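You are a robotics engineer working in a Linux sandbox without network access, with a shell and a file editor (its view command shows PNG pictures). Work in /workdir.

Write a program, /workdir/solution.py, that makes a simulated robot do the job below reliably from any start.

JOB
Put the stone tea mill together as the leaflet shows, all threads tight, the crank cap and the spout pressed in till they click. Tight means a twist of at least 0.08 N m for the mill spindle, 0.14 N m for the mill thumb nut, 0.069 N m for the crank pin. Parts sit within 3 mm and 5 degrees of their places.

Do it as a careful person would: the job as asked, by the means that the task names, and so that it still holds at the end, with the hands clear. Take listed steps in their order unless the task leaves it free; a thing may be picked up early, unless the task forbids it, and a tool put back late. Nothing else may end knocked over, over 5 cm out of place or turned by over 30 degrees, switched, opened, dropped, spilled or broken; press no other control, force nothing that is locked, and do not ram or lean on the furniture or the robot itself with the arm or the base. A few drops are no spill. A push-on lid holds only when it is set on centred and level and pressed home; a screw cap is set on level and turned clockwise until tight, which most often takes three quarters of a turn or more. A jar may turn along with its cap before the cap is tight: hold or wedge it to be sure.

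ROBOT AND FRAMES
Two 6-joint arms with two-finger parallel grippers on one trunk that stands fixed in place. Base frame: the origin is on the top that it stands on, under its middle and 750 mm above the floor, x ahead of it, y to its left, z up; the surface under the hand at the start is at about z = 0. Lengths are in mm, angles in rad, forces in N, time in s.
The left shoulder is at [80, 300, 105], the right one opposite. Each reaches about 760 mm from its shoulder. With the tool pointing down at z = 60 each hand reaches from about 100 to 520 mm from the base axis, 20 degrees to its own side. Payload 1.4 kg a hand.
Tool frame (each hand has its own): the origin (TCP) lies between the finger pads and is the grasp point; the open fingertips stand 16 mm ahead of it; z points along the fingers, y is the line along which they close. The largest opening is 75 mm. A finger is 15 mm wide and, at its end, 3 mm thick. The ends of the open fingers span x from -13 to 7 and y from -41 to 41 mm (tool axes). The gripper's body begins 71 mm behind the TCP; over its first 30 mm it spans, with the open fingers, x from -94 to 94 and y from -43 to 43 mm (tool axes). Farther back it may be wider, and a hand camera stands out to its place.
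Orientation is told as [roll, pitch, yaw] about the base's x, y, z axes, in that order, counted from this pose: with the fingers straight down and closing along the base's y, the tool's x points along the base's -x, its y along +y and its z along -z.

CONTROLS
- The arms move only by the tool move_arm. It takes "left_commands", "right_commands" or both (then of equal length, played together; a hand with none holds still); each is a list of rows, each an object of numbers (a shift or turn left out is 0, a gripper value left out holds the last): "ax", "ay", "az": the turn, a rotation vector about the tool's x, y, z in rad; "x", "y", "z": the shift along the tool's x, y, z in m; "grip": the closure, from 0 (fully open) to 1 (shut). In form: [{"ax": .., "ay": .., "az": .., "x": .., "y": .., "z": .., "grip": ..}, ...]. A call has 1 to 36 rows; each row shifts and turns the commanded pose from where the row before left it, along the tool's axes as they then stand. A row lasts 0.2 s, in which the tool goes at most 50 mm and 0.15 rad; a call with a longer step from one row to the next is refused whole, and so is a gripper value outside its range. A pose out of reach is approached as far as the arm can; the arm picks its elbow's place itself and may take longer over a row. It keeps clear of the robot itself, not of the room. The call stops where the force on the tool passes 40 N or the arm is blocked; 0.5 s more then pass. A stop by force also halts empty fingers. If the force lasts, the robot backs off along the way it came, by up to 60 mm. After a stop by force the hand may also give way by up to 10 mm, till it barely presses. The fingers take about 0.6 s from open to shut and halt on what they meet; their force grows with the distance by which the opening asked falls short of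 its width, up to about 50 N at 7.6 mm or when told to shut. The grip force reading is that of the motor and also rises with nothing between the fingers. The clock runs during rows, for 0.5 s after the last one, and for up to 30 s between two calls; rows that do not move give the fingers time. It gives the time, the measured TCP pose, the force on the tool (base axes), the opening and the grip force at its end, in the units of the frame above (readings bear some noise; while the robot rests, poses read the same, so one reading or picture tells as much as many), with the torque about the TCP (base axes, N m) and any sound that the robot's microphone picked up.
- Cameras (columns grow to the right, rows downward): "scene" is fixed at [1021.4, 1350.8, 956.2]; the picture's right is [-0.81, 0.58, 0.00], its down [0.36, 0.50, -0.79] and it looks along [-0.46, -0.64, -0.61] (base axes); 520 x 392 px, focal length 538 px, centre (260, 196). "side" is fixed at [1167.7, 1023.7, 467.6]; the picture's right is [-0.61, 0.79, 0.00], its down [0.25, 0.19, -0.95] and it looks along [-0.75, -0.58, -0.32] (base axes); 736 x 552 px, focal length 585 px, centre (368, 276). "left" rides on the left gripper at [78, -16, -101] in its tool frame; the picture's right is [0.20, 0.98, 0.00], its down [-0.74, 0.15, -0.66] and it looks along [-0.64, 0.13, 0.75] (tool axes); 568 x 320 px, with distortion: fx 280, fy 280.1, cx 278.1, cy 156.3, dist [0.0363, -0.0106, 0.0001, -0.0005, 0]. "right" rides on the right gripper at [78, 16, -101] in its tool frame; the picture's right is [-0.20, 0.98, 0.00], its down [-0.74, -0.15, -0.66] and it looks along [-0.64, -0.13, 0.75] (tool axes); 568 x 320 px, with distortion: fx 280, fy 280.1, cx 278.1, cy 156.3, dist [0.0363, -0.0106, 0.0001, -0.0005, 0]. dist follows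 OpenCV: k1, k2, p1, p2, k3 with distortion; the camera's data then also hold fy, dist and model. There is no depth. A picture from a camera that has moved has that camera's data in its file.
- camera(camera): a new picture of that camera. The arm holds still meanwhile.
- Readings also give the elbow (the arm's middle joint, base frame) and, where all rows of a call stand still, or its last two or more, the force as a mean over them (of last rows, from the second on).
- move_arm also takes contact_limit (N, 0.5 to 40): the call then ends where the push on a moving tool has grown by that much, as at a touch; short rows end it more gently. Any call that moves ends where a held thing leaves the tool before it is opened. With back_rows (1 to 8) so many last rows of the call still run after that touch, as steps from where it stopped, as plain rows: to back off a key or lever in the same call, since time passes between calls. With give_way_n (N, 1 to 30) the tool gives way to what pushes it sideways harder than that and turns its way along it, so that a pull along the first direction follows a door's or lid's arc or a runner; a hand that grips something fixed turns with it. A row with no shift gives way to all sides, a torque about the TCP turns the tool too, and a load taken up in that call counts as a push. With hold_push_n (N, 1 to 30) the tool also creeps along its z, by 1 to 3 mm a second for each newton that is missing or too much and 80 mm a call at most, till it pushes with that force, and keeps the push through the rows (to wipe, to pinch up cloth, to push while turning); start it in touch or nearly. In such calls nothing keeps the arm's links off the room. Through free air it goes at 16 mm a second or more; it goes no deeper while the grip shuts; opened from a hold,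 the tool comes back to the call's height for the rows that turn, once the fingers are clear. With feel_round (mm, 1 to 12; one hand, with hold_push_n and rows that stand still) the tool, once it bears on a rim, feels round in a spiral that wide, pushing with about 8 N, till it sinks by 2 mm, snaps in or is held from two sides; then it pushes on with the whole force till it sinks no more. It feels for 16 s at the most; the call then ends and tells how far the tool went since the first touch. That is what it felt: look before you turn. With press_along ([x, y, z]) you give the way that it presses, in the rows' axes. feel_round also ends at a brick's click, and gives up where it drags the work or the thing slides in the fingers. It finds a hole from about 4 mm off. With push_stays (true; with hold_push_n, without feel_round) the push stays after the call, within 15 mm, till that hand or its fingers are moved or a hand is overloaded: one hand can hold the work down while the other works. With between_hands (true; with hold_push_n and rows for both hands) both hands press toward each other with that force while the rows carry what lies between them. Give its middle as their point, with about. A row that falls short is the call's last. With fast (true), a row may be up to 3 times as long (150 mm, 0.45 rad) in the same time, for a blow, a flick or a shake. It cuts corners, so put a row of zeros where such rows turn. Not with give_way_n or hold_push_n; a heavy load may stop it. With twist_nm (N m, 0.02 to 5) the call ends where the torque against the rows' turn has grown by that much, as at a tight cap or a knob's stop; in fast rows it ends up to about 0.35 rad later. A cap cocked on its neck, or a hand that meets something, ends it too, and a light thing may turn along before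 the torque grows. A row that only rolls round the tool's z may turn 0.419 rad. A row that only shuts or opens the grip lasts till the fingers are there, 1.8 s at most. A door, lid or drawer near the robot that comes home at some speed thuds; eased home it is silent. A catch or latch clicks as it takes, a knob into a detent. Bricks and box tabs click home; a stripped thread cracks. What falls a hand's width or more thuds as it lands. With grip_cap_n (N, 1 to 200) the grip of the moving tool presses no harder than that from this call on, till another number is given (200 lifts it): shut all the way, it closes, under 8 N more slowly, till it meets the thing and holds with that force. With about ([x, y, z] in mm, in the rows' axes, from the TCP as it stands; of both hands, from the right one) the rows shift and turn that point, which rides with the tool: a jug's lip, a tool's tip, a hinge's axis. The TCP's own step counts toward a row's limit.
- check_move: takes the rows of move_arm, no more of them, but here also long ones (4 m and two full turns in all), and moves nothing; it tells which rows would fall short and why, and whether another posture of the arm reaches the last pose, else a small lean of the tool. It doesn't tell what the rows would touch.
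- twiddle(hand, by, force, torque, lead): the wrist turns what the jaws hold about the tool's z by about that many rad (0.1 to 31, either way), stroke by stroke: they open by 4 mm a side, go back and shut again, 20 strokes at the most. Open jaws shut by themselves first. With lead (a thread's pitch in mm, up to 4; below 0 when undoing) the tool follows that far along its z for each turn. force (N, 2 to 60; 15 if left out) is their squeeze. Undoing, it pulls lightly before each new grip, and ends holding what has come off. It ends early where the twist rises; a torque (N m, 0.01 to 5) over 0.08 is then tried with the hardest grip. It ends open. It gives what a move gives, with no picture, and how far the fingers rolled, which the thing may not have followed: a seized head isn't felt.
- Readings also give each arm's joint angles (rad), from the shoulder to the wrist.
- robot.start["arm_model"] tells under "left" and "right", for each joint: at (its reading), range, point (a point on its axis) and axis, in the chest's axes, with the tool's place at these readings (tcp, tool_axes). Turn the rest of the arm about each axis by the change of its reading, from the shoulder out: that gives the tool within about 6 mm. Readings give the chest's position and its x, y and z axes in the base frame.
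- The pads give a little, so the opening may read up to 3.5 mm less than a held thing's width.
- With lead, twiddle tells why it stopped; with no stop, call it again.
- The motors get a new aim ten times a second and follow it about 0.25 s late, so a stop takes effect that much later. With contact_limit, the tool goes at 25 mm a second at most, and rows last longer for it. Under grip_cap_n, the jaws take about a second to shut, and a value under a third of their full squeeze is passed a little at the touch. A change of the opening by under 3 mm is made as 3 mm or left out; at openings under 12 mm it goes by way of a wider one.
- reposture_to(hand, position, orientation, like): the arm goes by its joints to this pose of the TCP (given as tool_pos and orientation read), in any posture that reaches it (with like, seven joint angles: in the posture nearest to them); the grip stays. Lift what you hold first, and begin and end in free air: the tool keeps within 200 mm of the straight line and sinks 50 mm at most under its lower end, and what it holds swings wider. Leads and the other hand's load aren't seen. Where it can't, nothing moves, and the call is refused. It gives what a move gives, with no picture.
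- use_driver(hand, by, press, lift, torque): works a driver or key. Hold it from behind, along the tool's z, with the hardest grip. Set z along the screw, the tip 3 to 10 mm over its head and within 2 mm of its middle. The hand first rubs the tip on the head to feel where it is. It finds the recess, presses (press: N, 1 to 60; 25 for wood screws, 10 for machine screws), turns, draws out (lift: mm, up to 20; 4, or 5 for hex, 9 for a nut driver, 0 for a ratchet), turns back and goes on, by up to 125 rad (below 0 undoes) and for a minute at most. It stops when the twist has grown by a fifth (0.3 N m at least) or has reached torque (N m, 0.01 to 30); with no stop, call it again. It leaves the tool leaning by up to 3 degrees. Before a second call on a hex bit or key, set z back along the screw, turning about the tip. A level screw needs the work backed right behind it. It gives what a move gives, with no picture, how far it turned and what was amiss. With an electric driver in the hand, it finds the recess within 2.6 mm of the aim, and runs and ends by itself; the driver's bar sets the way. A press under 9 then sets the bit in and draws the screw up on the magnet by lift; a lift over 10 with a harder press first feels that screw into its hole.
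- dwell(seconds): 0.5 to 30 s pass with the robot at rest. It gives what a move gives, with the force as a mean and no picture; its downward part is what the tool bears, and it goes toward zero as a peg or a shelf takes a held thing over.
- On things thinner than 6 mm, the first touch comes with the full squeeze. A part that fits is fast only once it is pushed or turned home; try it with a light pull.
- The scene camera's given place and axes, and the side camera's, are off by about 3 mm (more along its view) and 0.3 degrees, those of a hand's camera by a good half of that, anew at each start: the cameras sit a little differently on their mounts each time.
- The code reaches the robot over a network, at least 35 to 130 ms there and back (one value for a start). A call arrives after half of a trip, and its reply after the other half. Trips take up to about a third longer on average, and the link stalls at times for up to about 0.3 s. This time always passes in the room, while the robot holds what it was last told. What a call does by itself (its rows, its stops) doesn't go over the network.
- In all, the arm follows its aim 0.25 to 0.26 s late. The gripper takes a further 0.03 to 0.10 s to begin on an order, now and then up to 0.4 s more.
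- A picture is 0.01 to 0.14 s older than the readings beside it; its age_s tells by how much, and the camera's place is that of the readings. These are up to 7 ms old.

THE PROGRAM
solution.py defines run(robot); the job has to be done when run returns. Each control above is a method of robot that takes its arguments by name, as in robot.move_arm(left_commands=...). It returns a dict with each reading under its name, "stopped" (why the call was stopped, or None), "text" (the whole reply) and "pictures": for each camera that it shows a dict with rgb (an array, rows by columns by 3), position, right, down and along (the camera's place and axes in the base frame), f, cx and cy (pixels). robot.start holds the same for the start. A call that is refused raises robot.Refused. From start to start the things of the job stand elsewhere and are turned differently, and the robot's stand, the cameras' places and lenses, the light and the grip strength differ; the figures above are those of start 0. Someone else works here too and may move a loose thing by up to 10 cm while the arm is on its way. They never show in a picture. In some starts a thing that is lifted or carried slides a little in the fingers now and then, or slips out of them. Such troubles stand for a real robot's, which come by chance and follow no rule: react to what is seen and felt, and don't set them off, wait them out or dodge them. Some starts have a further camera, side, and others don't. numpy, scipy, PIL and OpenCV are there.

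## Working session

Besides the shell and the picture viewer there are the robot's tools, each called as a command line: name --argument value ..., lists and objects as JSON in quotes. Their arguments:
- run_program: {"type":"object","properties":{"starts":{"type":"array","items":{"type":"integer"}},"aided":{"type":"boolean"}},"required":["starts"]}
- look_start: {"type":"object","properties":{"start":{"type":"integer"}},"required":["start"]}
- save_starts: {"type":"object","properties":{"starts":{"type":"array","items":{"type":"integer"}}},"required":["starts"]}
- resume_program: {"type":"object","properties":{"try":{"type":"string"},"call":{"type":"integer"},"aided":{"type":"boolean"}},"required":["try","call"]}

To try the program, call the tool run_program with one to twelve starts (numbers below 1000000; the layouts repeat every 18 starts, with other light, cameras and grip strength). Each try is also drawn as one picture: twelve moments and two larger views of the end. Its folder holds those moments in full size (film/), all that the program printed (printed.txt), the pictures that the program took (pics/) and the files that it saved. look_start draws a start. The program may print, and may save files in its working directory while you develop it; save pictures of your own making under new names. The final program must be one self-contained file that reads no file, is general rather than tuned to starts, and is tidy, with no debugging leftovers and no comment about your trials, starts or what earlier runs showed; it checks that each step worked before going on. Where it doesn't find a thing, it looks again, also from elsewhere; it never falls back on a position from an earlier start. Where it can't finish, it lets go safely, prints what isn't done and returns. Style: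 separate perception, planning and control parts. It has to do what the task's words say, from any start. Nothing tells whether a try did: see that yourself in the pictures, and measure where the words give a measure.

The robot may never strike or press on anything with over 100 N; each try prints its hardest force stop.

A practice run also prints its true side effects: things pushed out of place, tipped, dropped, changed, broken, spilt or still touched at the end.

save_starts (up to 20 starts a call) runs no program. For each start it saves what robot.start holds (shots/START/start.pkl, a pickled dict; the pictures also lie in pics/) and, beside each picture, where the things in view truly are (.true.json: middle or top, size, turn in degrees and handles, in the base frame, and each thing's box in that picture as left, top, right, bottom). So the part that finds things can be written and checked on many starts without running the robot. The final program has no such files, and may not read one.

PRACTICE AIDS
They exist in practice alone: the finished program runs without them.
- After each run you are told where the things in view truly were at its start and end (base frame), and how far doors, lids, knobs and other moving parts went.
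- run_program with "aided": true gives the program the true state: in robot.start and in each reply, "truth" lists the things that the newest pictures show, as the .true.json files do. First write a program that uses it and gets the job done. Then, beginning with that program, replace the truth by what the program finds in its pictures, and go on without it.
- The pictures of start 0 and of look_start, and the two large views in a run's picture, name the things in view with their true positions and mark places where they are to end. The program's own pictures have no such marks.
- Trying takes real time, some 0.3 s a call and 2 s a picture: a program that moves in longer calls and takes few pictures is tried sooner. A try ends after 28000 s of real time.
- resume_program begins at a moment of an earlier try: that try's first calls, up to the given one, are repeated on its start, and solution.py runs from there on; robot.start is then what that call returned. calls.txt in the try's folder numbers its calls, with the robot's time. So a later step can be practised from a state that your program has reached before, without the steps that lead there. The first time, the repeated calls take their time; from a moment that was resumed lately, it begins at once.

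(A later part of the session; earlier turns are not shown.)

```bash
cd /workdir && cat src/60_job.py
```

```text
# ======================================================================================================
# The job
# ======================================================================================================

class Skills:
    """Looking and moving about. One arm works at a time, while the other rests."""

    GOOD = 0.5
    SLIDE = np.array([2.0, 0.15, 2.5, 0.004, 0.04, 0.004])

    def __init__(self, robot):
        self.robot, self.scene = robot, Scene()
        self.arms, self.active = [Arm(robot, side, self.scene) for side in ("left", "right")], None
        self.overhead = Frame(self.scene.estimate)
        self.overhead.put(None, picture_pose(robot.start["pictures"]["scene"]), spread(3, 5, 0.005, 0.005))
        self.finder = Finder(self.scene, [(0, 0)] + [arm.kinematics.base for arm in self.arms])
        self.planner = Planner(self.scene, self.arms, self.finder)
        self.mill, self.runner, self.crank = (self.scene[name] for name in ("mill base", "runner stone", "crank"))
        self.glances = Counter()

    # ---- looking -------------------------------------------------------------------------------------

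    def calibrate(self, arm, view):
        """Fit the open fingers, which tells where the camera sits on the hand."""
        hand, view.hand, arm.fingers.shape = view.hand, None, finger_shape(arm.gap)
        self.scene.observe(view, [arm.fingers], 0.55)
        view.hand = hand

    def guesses(self, thing):
        """Allow for a slight chance move of a thing, and list the larger ones that it may have made."""
        if isinstance(thing.parent, Tool):
            thing.loosen(0.08 * self.SLIDE, shift(*PAD))
            return [partial(thing.loosen, self.SLIDE, shift(*PAD), np.r_[0, 0, 0, 0, swing, 0])
                    for swing in (0, 0.1, -0.1, 0.2, -0.2, 0.3, -0.3)]
        if thing is self.crank:
            self.runner.loosen(spread(0, 0, 0, 0.02))
            return [partial(self.runner.loosen, spread(0, 0, 0, 0.05), None, np.r_[0, 0, 0, 0, 0, swing])
                    for swing in (0.1, -0.1, 0.22, -0.22, 0.34, -0.34)]
        thing.loosen(spread(0.5, 0.03, 0, 0.005 * (thing.name in TURNED)))
        return [partial(thing.loosen, spread(3.5, 0.1, 0, 0.03 * (thing.name in TURNED)), None,
                        np.r_[0, 0, 0, 0, 0, swing]) for swing in [0] + [np.pi] * (thing.name == SPOUT)]

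    def look(self, arm, *needed):
        """Take a picture and fit all that it shows; the needed things have to be found in it."""
        scene, view = self.scene, arm.view()
        guesses = {thing: self.guesses(thing) for thing in needed}
        groups = {thing: [thing] for thing in needed}
        if self.crank in needed:
            groups[self.crank] += [rider for rider in scene.family(self.crank)[1:] if rider not in needed]
        others = [thing for thing in scene.in_view(view)
                  if thing not in sum(groups.values(), []) and not thing.rides_on(arm.tool)]
        for thing, share in scene.observe(view, others, self.GOOD).items():
            if share < 0.2 and not thing.parent and self.finder.shown(view, thing) > 0.95:
                self.doubt(thing)
        for thing in needed:
            held = thing.parent is arm.tool
            if scene.choose(view, groups[thing], guesses[thing], 0.45) < (0.25 if held else 0.45):
                if not held:
                    self.doubt(thing)
                raise Trouble(f"the {thing.name} isn't where it was")
        return view

    def bearers(self, thing):
        """The crank, if the thing goes round with it."""
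        return [self.crank] * (thing is self.crank or thing.rides_on(self.crank))

    def doubt(self, thing):
        """Have a thing searched for again. One on a peg may have been moved with its board."""
        if thing.parent is self.scene["peg board"]:
            self.doubt(thing.parent)
        thing.trust = Thing.LOST if thing.parent and thing is not self.crank else Thing.SIGHTED
        self.glances[thing] = 0

    def look_out(self, arm, tool):
        loaded = any(thing.parent is arm.tool for thing in self.scene.found)
        self.travel(arm, tool, None if loaded else FULL_GAP)

    def inspect(self, thing):
        """Look at a thing from a place that shows it well."""
        arm, tool = self.planner.close_up([(thing, thing.pose)], self.active)
        self.look_out(arm, tool)
        self.look(arm, thing)

    def leads(self, wanted):
        """The things that deserve a closer look, each with the pose at which to look for it."""
        leads = [(thing, thing.pose) for thing in self.scene.found
                 if thing.trust == Thing.SIGHTED and self.glances[thing] < (1 if thing.name in BYSTANDERS else 3)]
        for thing in wanted:
            haunts = [host.pose @ local for host, local in thing.haunts if not host.lost]
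            if thing.trust == Thing.LOST and self.glances[thing] < len(haunts):
                leads.append((thing, haunts[self.glances[thing]]))
        return sorted(leads, key=lambda lead: (lead[0].name in BYSTANDERS, self.glances[lead[0]]))

    def survey(self, wanted):
        """Look round, from ever new places, until the wanted things are found and nothing is in doubt."""
        table = table_points(self.arms)
        seen, overhead_turn = np.zeros(len(table)), 4 if self.active else 0
        for count in range(30):
            lost, leads = [thing for thing in wanted if thing.lost], self.leads(wanted)
            if not lost and not leads:
                return
            if count == overhead_turn:
                self.park()
                self.finder.scan(View(self.robot.camera(camera="scene")["pictures"]["scene"], self.overhead))
                continue
            if leads:
                self.glances[leads[0][0]] += 1
                arm, tool = self.planner.close_up(leads, self.active)
            else:
                middles = [thing.pose[:3, 3] for thing in lost + [self.mill] if thing.known][:1]
                worths = 0.05 + sum(1 / (1 + ((table - middle) ** 2).sum(1) / 200 ** 2) for middle in middles)
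                detail = 0.9 if min(thing.size for thing in lost) < 60 else 0.4
                arm, tool, shown = self.planner.viewpoint(table, worths + 0 * seen, seen, detail, self.active)
                if np.maximum(shown - seen, 0).sum() < 8:
                    return
                seen = np.maximum(seen, shown)
            arm.failures.append((tool, 1.0))
            with suppress(Blocked):
                self.look_out(arm, tool)
            self.finder.scan(self.active.view())

    # ---- moving about --------------------------------------------------------------------------------

    def travel(self, arm, goal, gap=None, then=None):
        """Go to a pose by a clear way, if the robot can follow it and go on from there to the pose then."""
        if self.active not in (None, arm):
            self.park()
        self.active, arm.aim = arm, goal if then is None else then
        onward = [] if then is None else [arm.tool.reading_for(then)]
        for stops in itertools.islice(self.planner.room(arm).route(goal, max(gap or 0, arm.gap)), 5):
            commands = arm.joint_path(stops)
            if arm.allows(commands + onward):
                row = sum(separation(commands[0], command)[0] < 40 for command in commands[:-1][:6])
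                return arm.play(commands, {} if gap is None else {row: gap})
        raise Blocked(f"the {arm.side} arm has no clear way")

    def park(self):
        if self.active:
            self.travel(self.active, rest_pose(self.active))
        self.active = None

    def reach_for(self, arm, thing, grasp, gap):
        """Bring the open hand round a thing; grasp is the tool's pose in the thing's frame."""
        planned = thing.pose @ grasp
        self.travel(arm, self.planner.room(arm).backed(planned, 70), gap, planned)
        self.calibrate(arm, self.look(arm, *self.bearers(thing), thing))
        distance, angle = separation(planned, thing.pose @ grasp)
        if distance > 15 or angle > 15 * DEG:
            raise Trouble(f"the {thing.name} lies otherwise than planned")
        arm.go(thing.pose @ grasp @ shift(z=-26))
        self.look(arm, thing)
        arm.go(thing.pose @ grasp @ shift(z=-6))
        arm.go(thing.pose @ grasp)
        arm.settle(thing.pose @ grasp, PAD, 1.3, 1.3, 2)

    def let_go(self, arm, gap):
        if arm.lift:
            arm.play(arm.bearing(0.0))
        arm.tool.load = 0.0
        arm.open(gap)
        arm.go(self.planner.room(arm).backed(arm.pose, 50), 15)


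class Assembly(Skills):
    """The leaflet's steps. Each raises Trouble where it goes wrong, and can be taken up again from there."""

    ATTEMPTS = 7
    PROBES = ((0, 0), (0, 0), (1.5, 0), (-1.5, 0), (0, 1.5), (0, -1.5), (3, 0), (-3, 0))

    def __init__(self, robot):
        super().__init__(robot)
        self.done, self.turned = set(), 0.0

    # ---- carrying ------------------------------------------------------------------------------------

    def pick(self, step, arm, grasp):
        thing = self.scene[step.name]
        self.reach_for(arm, thing, grasp, opening(step))
        thing.handled = True
        arm.close(step.force)
        if not arm.spans(step.width):
            self.doubt(thing)
            raise Trouble(f"the fingers missed the {thing.name}")
        support, askew = thing.parent, np.arcsin(grasp[2, 1])
        thing.hand_to(arm.tool, spread(0.4, 0.3, 0.01, 0))
        thing.loosen(np.array([0, 1.5, 0, 0.01 + abs(askew) / 2, 0, 0.01]), shift(*PAD),
                     np.r_[0, 0, 0, -askew / 2, 0, 0])
        thing.loosen(spread(0, 0, 0, 0.02 * (thing.name in TURNED)))
        if support is self.scene["peg board"]:
            support.loosen(spread(1.5, 0, 0, 0.02))
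        self.lift(step, arm)
        self.look(arm, thing)

    def lift(self, step, arm):
        """Take up the held part's weight and raise it straight off what it stands on."""
        thing = self.scene[step.name]
        beside, above, _ = self.misfit(step)
        rise = step.clear - above if beside < 15 else 40 - thing.pose[2, 3] if thing.pose[2, 3] < 25 else 15
        arm.tool.load = step.weight / 6
        start, taut = arm.pose, arm.bearing(step.weight, carry(thing.local, (0, 0, thing.middle[2])))
        arm.play(taut + straight(taut[-1], shift(z=np.clip(rise, 0, 16)) @ taut[-1], 4))
        if rise > 16:
            arm.go(shift(z=rise) @ start)

    def put_down(self, step, arm, stop):
        """Leave the held part on the table."""
        thing = self.scene[step.name]
        self.travel(arm, shift(z=30) @ stop @ inverse(thing.local), then=stop @ inverse(thing.local))
        self.look(arm, thing)
        arm.go(shift(z=8) @ stop @ inverse(thing.local))
        arm.slide((-3 - thing.pose[2, 3]) * UP, 4)
        thing.put(None, upright(*thing.pose[:2, 3], 0, yaw_of(thing.pose)),
                  spread(2.5, 0.3, 0.002, 0.03 * (thing.name in TURNED)))
        self.let_go(arm, release(step))

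    def set_on(self, step, arm, landing):
        """Lower the held part onto its seat. Where it stops at the mouth, probe round about."""
        thing, host = self.scene[step.name], self.scene[step.host]

        def goal(height, aside=(0, 0)):
            tool = self.planner.seat(step) @ shift(step.out, 0, height) @ landing @ inverse(thing.local)
            back = unit(tool[:3, 0] * (1, 1, 0))
            return shift(*aside[0] * back + aside[1] * np.cross(UP, back)) @ tool

        def line_up(tool, tolerance):
            arm.go(tool)
            arm.settle(tool, thing.local[:3, 3], tolerance, 2.5)

        def lower(height, pace):
            arm.slide((height - self.misfit(step)[1]) * UP, pace)

        self.travel(arm, goal(step.clear), then=goal(step.rest))
        self.look(arm, thing, self.mill, *self.bearers(host))
        if step.clear > step.mouth + 20:
            line_up(goal(step.clear - 4), 2.0)
        for aside in self.PROBES:
            line_up(goal(step.mouth + 6), 1.5)
            self.look(arm, thing, *self.bearers(host))
            line_up(goal(step.mouth + 3, aside), 0.7)
            lower(step.mouth - 8, 3)
            if step.snug:
                self.push(arm, thing.local[:3, 3], lambda force: force >= 16 and self.misfit(step)[1] > 5.5)
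                if self.clicked(step) or self.misfit(step)[1] < 3 and self.misfit(step)[0] < 4:
                    break
            elif self.misfit(step)[1] < step.mouth - 2.2:
                if step.out:
                    arm.slide(-(step.out + 3) * self.mill.pose[:3, 0], 2)
                lower(step.rest - 4, 6)
                break
        else:
            raise Trouble(f"the {thing.name} doesn't go on the {host.name}")
        thing.hand_to(host, spread(0.7, 2, 0.015, 0.01 * (thing.name in TURNED)))
        self.let_go(arm, release(step))

    def misfit(self, step):
        """How far a part lies beside its seat and above it, and how much it tilts."""
        here = inverse(self.planner.seat(step)) @ self.scene[step.name].pose
        return np.hypot(*here[:2, 3]), here[2, 3], tilt_of(here)

    def seated(self, step):
        thing, (beside, above, tilt) = self.scene[step.name], self.misfit(step)
        slack = 2 if step.finish == "press" else 1
        return thing.parent is self.scene[step.host] and (self.clicked(step) or (
            beside < 4.5 and -4 < above < step.rest + 3.5 * slack and tilt < 5 * DEG * slack))

    def clicked(self, step):
        return step.finish == "press" and any(arm.clicked for arm in self.arms)

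    def bring(self, step):
        """Take a part to its seat, by way of the table where no single grasp serves."""
        thing, seat = self.scene[step.name], (self.scene[step.host], shift(*step.seat) @ shift(z=step.rest))
        self.turned = 0.0
        for _ in range(4):
            stop = None
            if thing.rides_on(Tool):
                arm, = (arm for arm in self.arms if arm.tool is thing.parent)
            else:
                transfer = self.planner.transfer(step)
                arm, stop = transfer.arm, transfer.stop
                self.pick(step, arm, transfer.grasp)
            landing = self.planner.landing(step, arm) if stop is None else None
            if landing is None:
                self.put_down(step, arm, self.planner.put_aside(step, arm) if stop is None else stop)
                continue
            thing.haunts = [seat] + [haunt for haunt in thing.haunts if haunt[0] is not seat[0]]
            self.set_on(step, arm, landing)
            self.look(arm, *self.bearers(thing), thing)
            if self.seated(step):
                return
            break
        raise Trouble(f"the {thing.name} isn't on its seat")

    # ---- turning and pressing ------------------------------------------------------------------------

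    @staticmethod
    def arc(arm, place, grasp, start, end, angle=0.14):
        """Commands that swing the hand round the upright axis through a place."""
        lag = (arm.command - arm.tool.reading)[2, 3]
        azimuths = np.linspace(start, end, 2 + int(abs(end - start) / angle))[1:]
        return [shift(z=lag) @ arm.tool.reading_for(upright(*place, azimuth) @ grasp) for azimuth in azimuths]

    def take_for_turning(self, step, gap):
        """Bring an open hand round a seated part. Return the arm, the tool's pose at azimuth 0 over the part's
        foot, and the least, the present and the greatest azimuth."""
        thing = self.scene[step.name]
        arm, lean, *ends = self.planner.strokes(step)
        grasp, middle = hold(step.tip, lean), np.mean(ends)
        self.reach_for(arm, thing, inverse(thing.pose) @ upright(*thing.pose[:3, 3], middle) @ grasp, gap)
        for k, way in enumerate((-1, 1)):
            while not arm.allows(self.arc(arm, thing.pose[:3, 3], grasp, middle, ends[k] + 0.05 * way)):
                ends[k] -= 0.15 * way
                if (ends[k] - middle) * way < 0:
                    raise Blocked(f"the {arm.side} arm can't turn the {thing.name}")
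        return arm, grasp, ends[0], middle, ends[1]

    def screw(self, step):
        """Turn a part stroke by stroke until it is down and the twist has stayed high for three strokes."""
        thing, gap = self.scene[step.name], step.width + 18
        arm, grasp, low, middle, high = self.take_for_turning(step, gap)

        def tool(azimuth):
            return upright(*thing.pose[:3, 3], azimuth) @ grasp

        def azimuth():
            return middle + wrap(yaw_of(arm.pose @ inverse(grasp)) - middle)

        start, firm = middle, 0
        for count in range(20 + int(50 / (high - low))):
            arm.close(step.force)
            if not arm.spans(step.width):
                self.doubt(thing)
                raise Trouble(f"the fingers missed the {thing.name}")
            end = max(low, start - 0.45) if firm else low
            why = arm.attempt([arm.command] + self.arc(arm, thing.pose[:3, 3], grasp, start, end),
                              **({} if firm else dict(twist_nm=0.12)))
            if why and "torque" not in why:
                raise Blocked(f"the {arm.side} arm {why}")
            turned = start - azimuth()
            self.turned += turned
            firm = firm + 1 if why or arm.sense("ft_torque")[2] > 0.13 else 0
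            if not firm and self.misfit(step)[1] > 0:
                thing.nominal = shift(z=-0.9 * turned / (2 * np.pi)) @ thing.nominal
            if count % 4 == 0 or firm:
                thing.loosen(spread(0.3, 0.5, 0.005, 0))
                self.look(arm, *self.bearers(thing))
            if firm >= 3:
                if self.turned > 5.5 * 2 * np.pi or self.misfit(step)[1] < 1.5:
                    return self.let_go(arm, release(step))
                firm = 0
            arm.open(gap)
            start = min(high, azimuth() + 0.45) if firm else high
            arm.play(straight(arm.command, arm.command_for(tool(azimuth())))
                     + self.arc(arm, thing.pose[:3, 3], grasp, azimuth(), start, 0.25), fast=True)
            arm.settle(tool(start), PAD, 2.2, 1.5, 1)
        raise Trouble(f"the {thing.name} doesn't get tight")

    def align(self, step):
        """Turn the runner by its hub until the crank points away from the spout."""
        for _ in range(6):
            self.inspect(self.crank)
            miss = wrap(yaw_of(self.mill.pose) - yaw_of(self.runner.pose))
            if abs(miss) < (6 if step is RUNNER else 2.5) * DEG:
                return
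            arm, grasp, low, middle, high = self.take_for_turning(RUNNER, opening(RUNNER))
            swing, place = np.clip(miss, low - high, high - low), self.runner.pose[:3, 3]
            start = np.clip(middle, low - min(swing, 0), high - max(swing, 0))
            arm.play([arm.command] + self.arc(arm, place, grasp, middle, start))
            arm.close(45)
            self.runner.loosen(spread(0.3, 0.2, 0.003, 0.05), twist=np.r_[0, 0, 0, 0, 0, 0.93 * swing])
            arm.play(self.arc(arm, place, grasp, start, start + swing))
            arm.open(opening(RUNNER))
            arm.play(self.arc(arm, place, grasp, start + swing, middle))
            self.let_go(arm, opening(RUNNER))
        raise Trouble("the crank doesn't turn")

    def swing(self, step):
        """Where no hand can bring the part in level, push the mill round by its board's front corner."""
        for _ in range(3):
            angle = self.planner.swing(step)
            if abs(angle) < DEG or self.scene[step.name].rides_on(Tool):
                return
            self.shove(angle)

    def shove(self, angle):
        mill, way = self.mill, np.sign(angle)
        arm, tool = self.planner.shove(angle)
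        goal, lever = yaw_of(mill.pose) + angle, CORNER[0] - PIVOT[0, 3]
        self.travel(arm, self.planner.room(arm).backed(shift(z=20) @ mill.pose @ tool, 30), 0.0, mill.pose @ tool)
        self.look(arm, mill)
        arm.go(shift(z=20) @ mill.pose @ tool)
        arm.go(mill.pose @ tool, 8)
        arm.settle(mill.pose @ tool, TIP, 3, 1.5)
        for count in range(10 + int(abs(angle) * lever / 5)):
            if way * wrap(goal - yaw_of(mill.pose)) < DEG:
                break
            tip = carry(inverse(mill.pose) @ arm.pose, TIP)
            ahead = pose(mill.pose[:3, :3]) @ shift(0.5 * (CORNER[0] - tip[0]), 10 * way, 0.5 * (CORNER[2] - tip[2]))
            arm.play(straight(arm.command, shift(*ahead[:3, 3]) @ arm.command, 4))
            depth = max(way * carry(inverse(mill.pose) @ arm.pose, TIP)[1] + CORNER[1] + 5, 0)
            mill.loosen(spread(0.15 * depth, 0, 0, 0.4 * depth / lever), mill.local @ PIVOT,
                        np.r_[0, 0, 0, 0, 0, way * depth / lever])
            self.look(arm, mill)
        arm.slide(arm.tool.reading[:3, 3] - arm.command[:3, 3] - 12 * way * mill.pose[:3, 1])
        arm.slide(25 * UP)
        self.inspect(mill)

    @staticmethod
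    def push(arm, point, enough=lambda force: False):
        """Press down at a point of the tool, harder and harder, until it clicks."""
        for force in range(4, 49, 4):
            if arm.clicked or arm.attempt(arm.bearing(-force, point)) or enough(force):
                break
        arm.attempt(arm.bearing(0.0))

    def press(self, step):
        """Push a part home with the shut fingertips."""
        thing = self.scene[step.name]
        if not self.clicked(step):
            arm, tool = self.planner.poke(step)
            above = self.planner.seat(step) @ shift(z=20) @ tool
            self.travel(arm, self.planner.room(arm).backed(above, 25), 0.0, self.planner.seat(step) @ tool)
            self.look(arm, *self.bearers(thing), thing)
            above = self.planner.seat(step) @ shift(z=14) @ tool
            arm.go(above)
            arm.settle(above, TIP, 1.0, 3)
            arm.go(self.planner.seat(step) @ tool, 5)
            self.push(arm, TIP)
            arm.slide(20 * UP)
            arm.go(self.planner.room(arm).backed(arm.pose, 30))
            thing.loosen(spread(1, 2, 0.03, 0))
            self.look(arm, *self.bearers(thing), thing)
        if not self.clicked(step):
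            raise Trouble(f"the {thing.name} doesn't click")

    # ---- the steps -----------------------------------------------------------------------------------

    def work(self, step):
        """Do what is left of a step."""
        thing = self.scene[step.name]
        self.survey([self.mill, thing])
        for needed in (self.mill, thing):
            if needed.lost:
                raise Trouble(f"the {needed.name} isn't to be found")
        if self.seated(step):
            self.inspect(thing)
        if not self.seated(step):
            self.done.discard(step)
            if step.prepare and not thing.rides_on(Tool):
                getattr(self, step.prepare)(step)
            self.bring(step)
        if step not in self.done:
            if step.finish:
                getattr(self, step.finish)(step)
            turn_left = yaw_of(thing.local) * (step is RUNNER)
            thing.put(thing.parent, upright(*step.seat, turn_left), spread(0.4, 0.4, 0.004, 0.02 * (step is RUNNER)))
            self.done.add(step)

    def recover(self, step, trouble):
        """Get the working hand clear, and note what has become of the part."""
        arm, thing = self.active, self.scene[step.name]
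        if arm is None:
            return
        if arm.aim is not None:
            arm.failures.append((arm.aim, 2 * BARRED if isinstance(trouble, Blocked) else 2.0))
        held = thing.parent is arm.tool
        if held:
            if arm.spans(step.width) and "left the tool" not in str(trouble):
                return self.lift(step, arm)
            thing.put(None, shift(*thing.pose[:2, 3]), np.zeros(6))
            thing.trust, self.glances[thing] = Thing.LOST, 0
        if held or self.planner.room(arm).judge(arm.pose[None], FULL_GAP)[0][0] < 25:
            self.let_go(arm, max(arm.gap, release(step)))

    def fit(self, step):
        """Work at a step until it is done. Return what stands in the way, or None."""
        trouble = None
        for arm in self.arms:
            arm.failures, arm.clicked = [], False
        for _ in range(self.ATTEMPTS):
            try:
                return self.work(step)
            except Trouble as caught:
                trouble = caught
                with suppress(Trouble):
                    self.recover(step, trouble)
        return trouble

    def leave(self):
        """Put down what is still held, and take the hands away."""
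        for step in STEPS:
            for arm in self.arms:
                if self.scene[step.name].parent is arm.tool:
                    with suppress(Trouble):
                        self.put_down(step, arm, self.planner.put_aside(step, arm))
        with suppress(Trouble):
            self.park()

    def run(self):
        for arm in self.arms:
            arm.play(straight(arm.command, rest_pose(arm)))
        with suppress(Trouble):
            self.survey(list(self.scene.things.values()))
        loose = tuple(step for step in STEPS[7:] if not step.finish)
        for step in STEPS + loose:
            trouble = self.fit(step)
            if trouble:
                self.done.discard(step)
                print(f"Stopped at the {step.name}: {trouble}.")
                break
        self.leave()
        missing = [step.name for step in STEPS if step not in self.done]
        print("Not fitted: " + ", ".join(missing) + "." if missing else "The mill is put together.")


def run(robot):
    Assembly(robot).run()
```

```bash
cd /workdir && cat dev/dv.py dev/ed.py dev/lg.sh dev/st.sh dev/crop.py dev/sheet.py dev/full.py; cat dev/mock.py; cat tmp/m1.py; ls runs | tail -30; du -sh runs; df -h /workdir | tail -1
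```

```text
"""dev helpers around lib"""
import sys,pickle,glob,json,time,re,os
from lib import *
np.set_printoptions(precision=2,suppress=True,linewidth=170)
def nat(s): return [int(t) if t.isdigit() else t for t in re.split(r'(\d+)',s)]
HEIGHT={'mill base':110,'peg board':20,'mill spindle':59.3,'brass sleeve':40,'runner stone':46,'mill thumb nut':17,'crank pin':65,'crank grip':44,'crank cap':16,'copper hopper':50,'hopper lid':33,'powder bowl':34,'powder sieve':18,'bamboo spout':18,'paper cup':146,'other paper cup':146,'leaflet':265}
def true_pose(t):
    T=upright(*t['centre'],np.radians(t['yaw']))@shift(z=-HEIGHT[t['name']]/2)
    return T@shift({'mill base':-40,'runner stone':22.5}.get(t['name'],0))
def shot_truth(k):
    T={}
    for f in glob.glob(f'/workdir/shots/{k}/pics/*.true.json'):
        for t in json.load(open(f))['things']:
            if t['name']=='paper cup' and 'paper cup' in T and T['paper cup']['centre']!=t['centre']: T['other paper cup']=t
            else: T[t['name']]=t
    if 'leaflet' not in T and k in LEAF: T['leaflet']=dict(name='leaflet',centre=[*LEAF[k][:2],133],yaw=LEAF[k][2])
    return T
LEAF={0:(-59,641,89),3:(-22,643,89),4:(-96,640,90),5:(-107,679,89),6:(-106,712,89),7:(704,-436,-91),9:(-96,640,90),14:(42,628,94)}
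def seed(scene,truth,sig=1.0,noise=0,rng=None):
    for n,t in truth.items():
        if n in SHAPES and n not in PEGS:
            T=true_pose(t); T[2,3]=0
            if noise: T[:2,3]+=rng.normal(0,noise,2)
            scene[n].put(None,T,spread(max(sig,noise),.3,.002,.015 if n in('mill base','peg board','runner stone','bamboo spout','leaflet') else 0)); scene[n].trust=2
    for n,p in PEGS.items(): scene[n].put(scene['peg board'],shift(*p),spread(.4,.1,.005,0))
def overlay(scene,view,things=None,scale=2,label='',gamma=.8,crop=None):
    things=[t for t in scene.things.values() if t.known] if things is None else things
    im=cv2.resize((255*(view.rgb[:,:,::-1]/255.)**gamma).astype(np.uint8),None,fx=scale,fy=scale,interpolation=cv2.INTER_CUBIC)
    for t,e in scene.edges(view,things).items():
        if len(e)==0: continue
        m,c=e.measure(view,.45)
        for u,ok in zip(e.pixels,(c>0)&(np.abs(m)<.9)):
            cv2.circle(im,tuple(np.round(((u+.5)*scale-.5)*16).astype(int).tolist()),13,(0,255,0) if ok else (0,0,255),-1,cv2.LINE_AA,4)
    if crop: im=im[int(crop[1]*scale):int(crop[3]*scale),int(crop[0]*scale):int(crop[2]*scale)].copy()
    cv2.putText(im,label,(4,16),0,.5,(0,255,255),1); return im
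def tile(ims,cols):
    h=max(i.shape[0] for i in ims);w=max(i.shape[1] for i in ims)
    ims=[cv2.copyMakeBorder(i,0,h-i.shape[0],0,w-i.shape[1],0) for i in ims]
    while len(ims)%cols: ims.append(np.zeros_like(ims[0]))
    return np.vstack([np.hstack(ims[i:i+cols]) for i in range(0,len(ims),cols)])
class Fake:
    def __init__(s,k): s.start=pickle.load(open(f'/workdir/shots/{k}/start.pkl','rb'))
    def camera(s,camera): return {'pictures':{camera:s.pic}}
def short(sh): return ' '.join('%s=%.2f'%(t.name.split()[-1],v) for t,v in sh.items())
def dpose(A,B):
    D=inverse(A)@B; return np.r_[D[:3,3],turn_vector(D[:3,:3])/DEG]
def reshape(t):
    n=Thing(Filter(),t.name,SHAPES.get(t.name.rstrip(' 0123456789'),t.shape)); t.shape,t.corners,t.middle,t.size=n.shape,n.corners,n.middle,n.size
def upgrade(sc):
    for n in SHAPES:
        if n not in sc.things:
            sc.things[n]=Thing(sc.estimate,n,SHAPES[n])
            if n=='crank': sc[n].put(sc['runner stone'],np.eye(4),np.zeros(6))
    for t in sc.things.values(): reshape(t)
def dump(run,n):
    sc,cam,hand,rgb,focal,centre,lens=pickle.load(open(f'/workdir/runs/{run}/d/{n:04d}.pkl','rb'))
    return sc,View(dict(rgb=rgb,f=focal[0],fy=focal[1],cx=centre[0]+.5,cy=centre[1]+.5,dist=lens),cam,hand)
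def replay(s):
    """survey of run 013: job, truth and a generator of views"""
    st,rec,truth=pickle.load(open(f'/workdir/runs/013_start{s}/survey.pkl','rb'))
    r=Fake(s%18); r.start=st; job=Assembly(r)
    def views():
        for side,rep,p in rec:
            if side=='scene':
                cam=Frame(job.scene.estimate); cam.put(None,picture_pose(p),spread(3,5,.005,.005)); yield side,View(p,cam)
            else:
                a=job.arms[side=='right']; a.reply=rep; r.pic=p; yield side,a.view()
    return job,truth,views()
SURVEYS=(18,19,21,22,23,24,25,26,27,30,31,32)
"""tiny editing helpers"""
class File:
    def __init__(s,p): s.p='/workdir/'+p; s.t=open(s.p).read()
    def rep(s,a,b,n=1):
        assert s.t.count(a)>=1,('missing',a[:70]); assert n==0 or s.t.count(a)==n,('count',s.t.count(a),a[:70]); s.t=s.t.replace(a,b); return s
    def between(s,a,b,new):
        i=s.t.index(a); j=s.t.index(b,i+len(a)) if b else len(s.t); s.t=s.t[:i]+new+s.t[j:]; return s
    def save(s): open(s.p,'w').write(s.t)
#!/bin/bash
# lg.sh RUN FROM TO : log lines by call number
awk -v a=${2:-0} -v b=${3:-99999} '{n=$1+0; if(n>0) c=n; if(c>=a&&c<=b) print}' /workdir/runs/$1/log.txt | sed -E 's/left_mean force.*//; s/ +/ /g; s/ cpu[0-9.]+//' | cut -c1-${4:-200}
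#!/bin/bash
# st.sh RUN STEP [width]: log of the first visit to one step, no passive looks
awk -v k="===== $2 " 'index($0,k)==1&&!d{f=1;d=1;print;next} /^=====/{f=0} f' /workdir/runs/$1/log.txt | grep -v " look " | sed -E 's/left_mean force.*//; s/stops so far.*//; s/ +/ /g; s/ Tz[-0-9.]+//; s/ cpu[0-9.]+//; s/^ ([0-9]+) [0-9.]+ /\1 /' | cut -c1-${3:-140}
"""crop.py OUT THING SIZE run:call ... : zoomed crops round a thing (raw and with edges)"""
import sys; sys.path.insert(0,'/workdir/dev')
from dv import *
def crop(run,n,name,half,scale,fit=False):
    sc,v=dump(run,n); upgrade(sc); t=sc[name]
    c=v.pixels(v.camera.pose,carry(t.pose,t.middle)); 
    if fit: sc.observe(v,[t],0)
    x0,y0=np.clip(np.round(c-half),0,v.size-2*half).astype(int); box=(x0,y0,x0+2*half,y0+2*half)
    return np.vstack([overlay(sc,v,[],scale,f'{run[-2:]}:{n}',crop=box),overlay(sc,v,[t],scale,'',crop=box)])
if __name__=='__main__':
    half=int(sys.argv[3]); ims=[]
    for a in sys.argv[4:]:
        r,n=a.split(':'); ims.append(crop(r,int(n),sys.argv[2],half,max(1,int(190/half)),True))
    cv2.imwrite(sys.argv[1],tile(ims,min(5,len(ims))))
import sys,pickle,cv2,numpy as np,glob,os,re
def nat(s): return [int(t) if t.isdigit() else t for t in re.split(r'(\d+)',s)]
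def sheet(files,out,cols=3,scale=1.0):
    ims=[]
    for f in files:
        if f.endswith('.pkl'): im=np.ascontiguousarray(pickle.load(open(f,'rb'))['pic']['rgb'][:,:,::-1])
        else: im=cv2.imread(f)
        im=cv2.resize(im,None,fx=scale,fy=scale,interpolation=cv2.INTER_CUBIC if scale>=1 else cv2.INTER_AREA)
        cv2.putText(im,os.path.basename(f)[:-4],(4,16),0,.5,(0,255,255),1)
        ims.append(im)
    h=max(i.shape[0] for i in ims);w=max(i.shape[1] for i in ims)
    ims=[cv2.copyMakeBorder(i,0,h-i.shape[0],0,w-i.shape[1],0) for i in ims]
    while len(ims)%cols: ims.append(np.zeros_like(ims[0]))
    cv2.imwrite(out,np.vstack([np.hstack(ims[i:i+cols]) for i in range(0,len(ims),cols)]))
if __name__=='__main__':
    sheet(sorted(sys.argv[4:],key=nat),sys.argv[1],int(sys.argv[2]),float(sys.argv[3]))
import sys; sys.path.insert(0,'/workdir/dev')
from harness import *
def run(robot): fresh(robot).run()
"""crude offline stand-in for the robot: perfect following, rendered models, rule-based contacts"""
from dv import *
BY={s.name:s for s in STEPS}
object.__setattr__(BY['runner stone'],'weight',0.)
class Mock:
    class Refused(Exception): pass
    def __init__(s,k,seed_=0,events=None):
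        s.rng=np.random.default_rng(seed_); s.st=pickle.load(open(f'/workdir/shots/{k}/start.pkl','rb')); s.t=0.; s.n=0; s.events=events or (lambda m:None)
        s.sc=Scene(); TR=shot_truth(k); TR.setdefault('other paper cup',dict(name='paper cup',centre=[210,690,73],yaw=0)); seed(s.sc,TR); s.P={t.name:t.pose for t in s.sc.known if t.name!='crank'}
        s.on={n:'peg board' for n in PEGS}; s.left={}; s.done=set(); s.heard=''
        s.start=s.st; s.A={d:Arm(s,d,s.sc) for d in('left','right')}; s.rays={}
        for a in s.A.values():
            e=s.sc.estimate; e.mean[a.tool.joints]=s.rng.normal(0,1,12)*np.r_[[.02]*6,[.01]*3,0,0,0]; e.mean[a.tool.stand]=s.rng.normal(0,1,6)*spread(3,3,.004,.004)
            a.g=75.; a.held=None; a.tz=0; a.cmd=a.command; a.mnt=a.mount@nudge(s.rng.normal(0,1,6)*spread(1,1,.003,.003))
        s.start=dict(s.st); s.start['pictures']={n:s.picture(n) for n in s.st['pictures']}
    def bodies(s): return [(SHAPES[n],P) for n,P in s.P.items()]+[(SHAPES['crank'],s.P['runner stone'])]
    def pose(s,n): return s.P['runner stone' if n=='crank' else n]
    def picture(s,name):
        p=dict(s.st['pictures'][name]); B=s.bodies()
        if name not in s.rays:
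            v=View(p,None); s.rays[name]=v.rays(np.mgrid[:v.size[1],:v.size[0]][::-1].reshape(2,-1).T)
        if name in s.A:
            a=s.A[name]; C=a.pose@a.mnt; R=a.tool.reading@a.mount; B=B+[(finger_shape(a.g),a.pose)]
            p.update(position=R[:3,3],right=R[:3,0],down=R[:3,1],along=R[:3,2])
        else: C=picture_pose(p)
        col=cast(B,C[:3,3],s.rays[name]@C[:3,:3].T)[1].reshape(p['rgb'].shape)
        p['rgb']=(cv2.GaussianBlur(col,(0,0),.6)+s.rng.normal(0,2,col.shape)).clip(0,255).astype(np.uint8); return p
    def reply(s,stopped=None,**k):
        r=dict(t=s.t,stopped=stopped,text=s.heard,**k); s.heard=''
        for d,a in s.A.items():
            T=a.tool.reading
            r.update({f'{d}_tool_pos':T[:3,3].copy(),f'{d}_orientation':Rotation.from_matrix(T[:3,:3]@DOWN).as_euler('xyz'),f'{d}_finger_gap':a.g,f'{d}_ft_torque':[0,0,a.tz],f'{d}_ft_force':[0,0,0],f'{d}_gripper_force':0})
        return r
    def camera(s,camera): s.n+=1; s.t+=.1; return s.reply(pictures={camera:s.picture(camera)})
    def check_move(s,**k): s.n+=1; return s.reply()
    def move(s,n,T):
        D=T@inverse(s.P[n]); s.P[n]=T
        for m,h in s.on.items():
            if h==n or h=='crank' and n=='runner stone': s.move(m,D@s.P[m])
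    def seat(s,n): st=BY[n]; return s.pose(st.host)@shift(*st.seat)
    def floor(s,n,T):
        """height at which part n stops at this place, and its support"""
        if n in BY:
            st=BY[n]; S=s.seat(n); d=np.linalg.norm((T-S)[:2,3]); was=s.P[n][2,3]-S[2,3]
            if d<2.0+2*(n==SPOUT) or d<8 and 0<=was+1<st.mouth: return S[2,3]+(s.left.get(n,st.rest)),st.host
            if d<st.width/2+3 and was>0: return S[2,3]+st.mouth,None
        if n in PEGS and np.linalg.norm((T-s.P['peg board']@shift(*PEGS[n]))[:2,3])<4: return 10,'peg board'
        return 0,None
    def drop(s,a):
        n,a.held=a.held,None; z,h=s.floor(n,s.P[n]); xy=s.P[n][:2,3]; yaw=yaw_of(s.P[n])
        if h and h!='peg board':
            xy=s.seat(n)[:2,3]
            if n==SPOUT: yaw=yaw_of(s.seat(n))
        if h: s.on[n]=h
        elif z>0: xy=xy+s.rng.normal(0,1,2)*30+(150,0); z=0
        s.move(n,upright(*xy,z,yaw))
    def move_arm(s,**k):
        s.n+=1; d='left' if 'left_commands' in k else 'right'; a=s.A[d]; rows=k[d+'_commands']; s.t+=.6; s.events(s)
        assert 1<=len(rows)<=36
        for r in rows:
            v=np.array([r.get(c,0) for c in('x','y','z','ax','ay','az')])*np.r_[[1000]*3,1,1,1]; f=3 if k.get('fast') else 1
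            assert np.linalg.norm(v[:3])<=50*f and np.linalg.norm(v[3:])<=.15*f,('step too long',v)
            a.cmd=a.cmd@nudge(v); s.t+=.2; q,m=a.kinematics.solve(a.cmd)
            if min(m,a.kinematics.margin(q))<-.3: s.heard='out of reach'; a.cmd=a.tool.reading; return s.reply()
            a.tool.read(a.cmd); T=a.pose; a.tz=.04
            if a.held:
                n=a.held; N=T@a.rel; st=BY.get(n); z,h=s.floor(n,N)
                if st and st.finish=='screw' and h==st.host and N[2,3]<z+3 and a.seated:
                    s.left[n]=s.left.get(n,st.rest)+wrap(yaw_of(N)-yaw_of(s.P[n]))/2/np.pi*3; N=upright(*s.seat(n)[:2,3],s.seat(n)[2,3]+max(s.left[n],0),yaw_of(N)); s.move(n,N); a.rel=inverse(T)@N
                    if s.left[n]<=0:
                        s.left[n]=0; a.tz=.25; s.done.add(n)
                        if 'twist_nm' in k: a.cmd=a.tool.reading; return s.reply('the torque grew')
                elif st and st.snug and (getattr(a,'jam',None) is not None and N[2,3]<a.jamz or h==st.host and N[2,3]<z):
                    if getattr(a,'jam',None) is None: a.jam=shift(z=z-N[2,3])@a.cmd; a.jamz=z
                    a.tool.read(a.jam); s.move(n,a.pose@a.rel)
                    if a.jamz-N[2,3]>25 and n not in s.done: s.done.add(n); s.left[n]=0; s.heard='heard: snap'
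                else:
                    a.jam=None
                    if N[2,3]<z: up=shift(z=z-N[2,3]); a.tool.read(up@a.cmd); N=up@N
                    s.move(n,N)
            elif a.g<5:
                tip=carry(T,TIP); l=carry(inverse(s.P['mill base']),tip)
                if l[2]<17 and 100<l[0]<165 and 60<abs(l[1])<86: s.move('mill base',s.P['mill base']@shift(-60)@upright(yaw=-np.sign(l[1])*(86-abs(l[1]))/210)@shift(60))
                for n,top,r_ in(('crank cap',16,10),(SPOUT,12,40)):
                    P=s.P[n]; near=np.linalg.norm((P[:3,3]-tip)[:2])<r_ or getattr(a,'poking',None)==n
                    if near and tip[2]<P[2,3]+top:
                        if getattr(a,'poking',None)!=n: a.poking=n; a.poke=a.cmd
                        a.tool.read(a.poke)
                        if P[2,3]+top-tip[2]>20 and n not in s.done and s.on.get(n)==BY[n].host: s.done.add(n); s.left[n]=0; s.move(n,shift(z=-2)@P); s.heard='heard: click'
                    elif getattr(a,'poking',None)==n: a.poking=None
            if 'grip' in r:
                g=75*(1-r['grip'])
                if a.held and g>a.g: s.drop(a)
                if not a.held:
                    a.g,g0=g,a.g
                    for n,P in s.P.items():
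                        if n in BY and g<BY[n].width<g0+2:
                            l=carry(inverse(P),carry(T,PAD)); st=BY[n]
                            if (abs(l[1])<8 and abs(l[0])<(33 if n==SPOUT else 8)) and abs(l[2]-st.tip-11)<10:
                                a.held=n; a.g=st.width-1; a.seated=s.on.pop(n,None)==st.host
                                y=T[:3,1]; a.rel=inverse(T)@shift(*(y*((carry(T,PAD)-P[:3,3])@y)*(1,1,0)*(not a.seated)))@P
        return s.reply()
    def verdict(s):
        out=[]
        for st in STEPS:
            D=inverse(s.seat(st.name))@s.P[st.name]
            if np.linalg.norm(D[:3,3])>3 or st.finish in('screw','press') and st.name not in s.done: out.append(st.name)
        return out,round(wrap(yaw_of(s.P['runner stone'])-yaw_of(s.P['mill base']))/DEG,1),round(s.t)
import sys; sys.path.insert(0,'/workdir/dev')
from harness import *
from mock import Mock
k=int(sys.argv[1]); d=f'/workdir/tmp/mock_start{k}'; os.system(f'rm -rf {d}'); os.makedirs(d); os.chdir(d); G['dump']=False
m=Mock(k); job=fresh(m); t0=time.time()
job.run(); print(m.verdict(),time.time()-t0)
011_start1
011_start7
012_start0
012_start12
012_start13
012_start7
013_start18
013_start19
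013_start21
013_start22
013_start23
013_start24
013_start25
013_start26
013_start27
013_start30
013_start31
013_start32
014_start36
014_start37
014_start38
014_start39
014_start40
014_start41
014_start42
014_start43
014_start44
014_start45
014_start46
014_start47
9.5G	runs
/dev/vda        252G   12G   70G  15% /
```

```bash
cd /workdir && ls runs/014_start39 runs/014_start39/film | head -80; cat runs/014_start39/printed.txt | head -40
```

```text
runs/014_start39:
calls.txt
d
film
film.png
log.txt
pics
printed.txt
s0.state
s1.state
s10.state
s11.state
s2.state
s3.state
s4.state
s5.state
s6.state
s7.state
s8.state
s9.state
solution.py
t47.state
t554.state
t560.state
t566.state
t569.state
v

runs/014_start39/film:
00_0s.png
01_35s.png
02_85s.png
03_125s.png
04_208s.png
05_289s.png
06_446s.png
07_614s.png
08_760s.png
09_889s.png
10_1097s.png
11_1251s.png
TROUBLE mill spindle | the left arm stopped in row 2 (left hand): the force on the tool passed its limit at 45 N (the readings are fr | call 47 in bring.set_on.line_up.settle.slide
TROUBLE crank cap | the left arm stopped: out of reach | call 554 in bring.set_on.line_up.go
   in recover: the left arm stopped: out of reach
TROUBLE crank cap | the left arm has no clear way | call 560 in bring.set_on.travel
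   in recover: the left arm stopped: out of reach
TROUBLE crank cap | the left arm has no clear way | call 566 in bring.set_on.travel
   in recover: the left arm stopped: out of reach
TROUBLE crank cap | the left arm stopped in row 4 (left hand): the force on the tool passed its limit at 46 N (the readings are fr | call 569 in bring.put_down.travel
   in recover: the left arm stopped: out of reach
The mill is put together.
```

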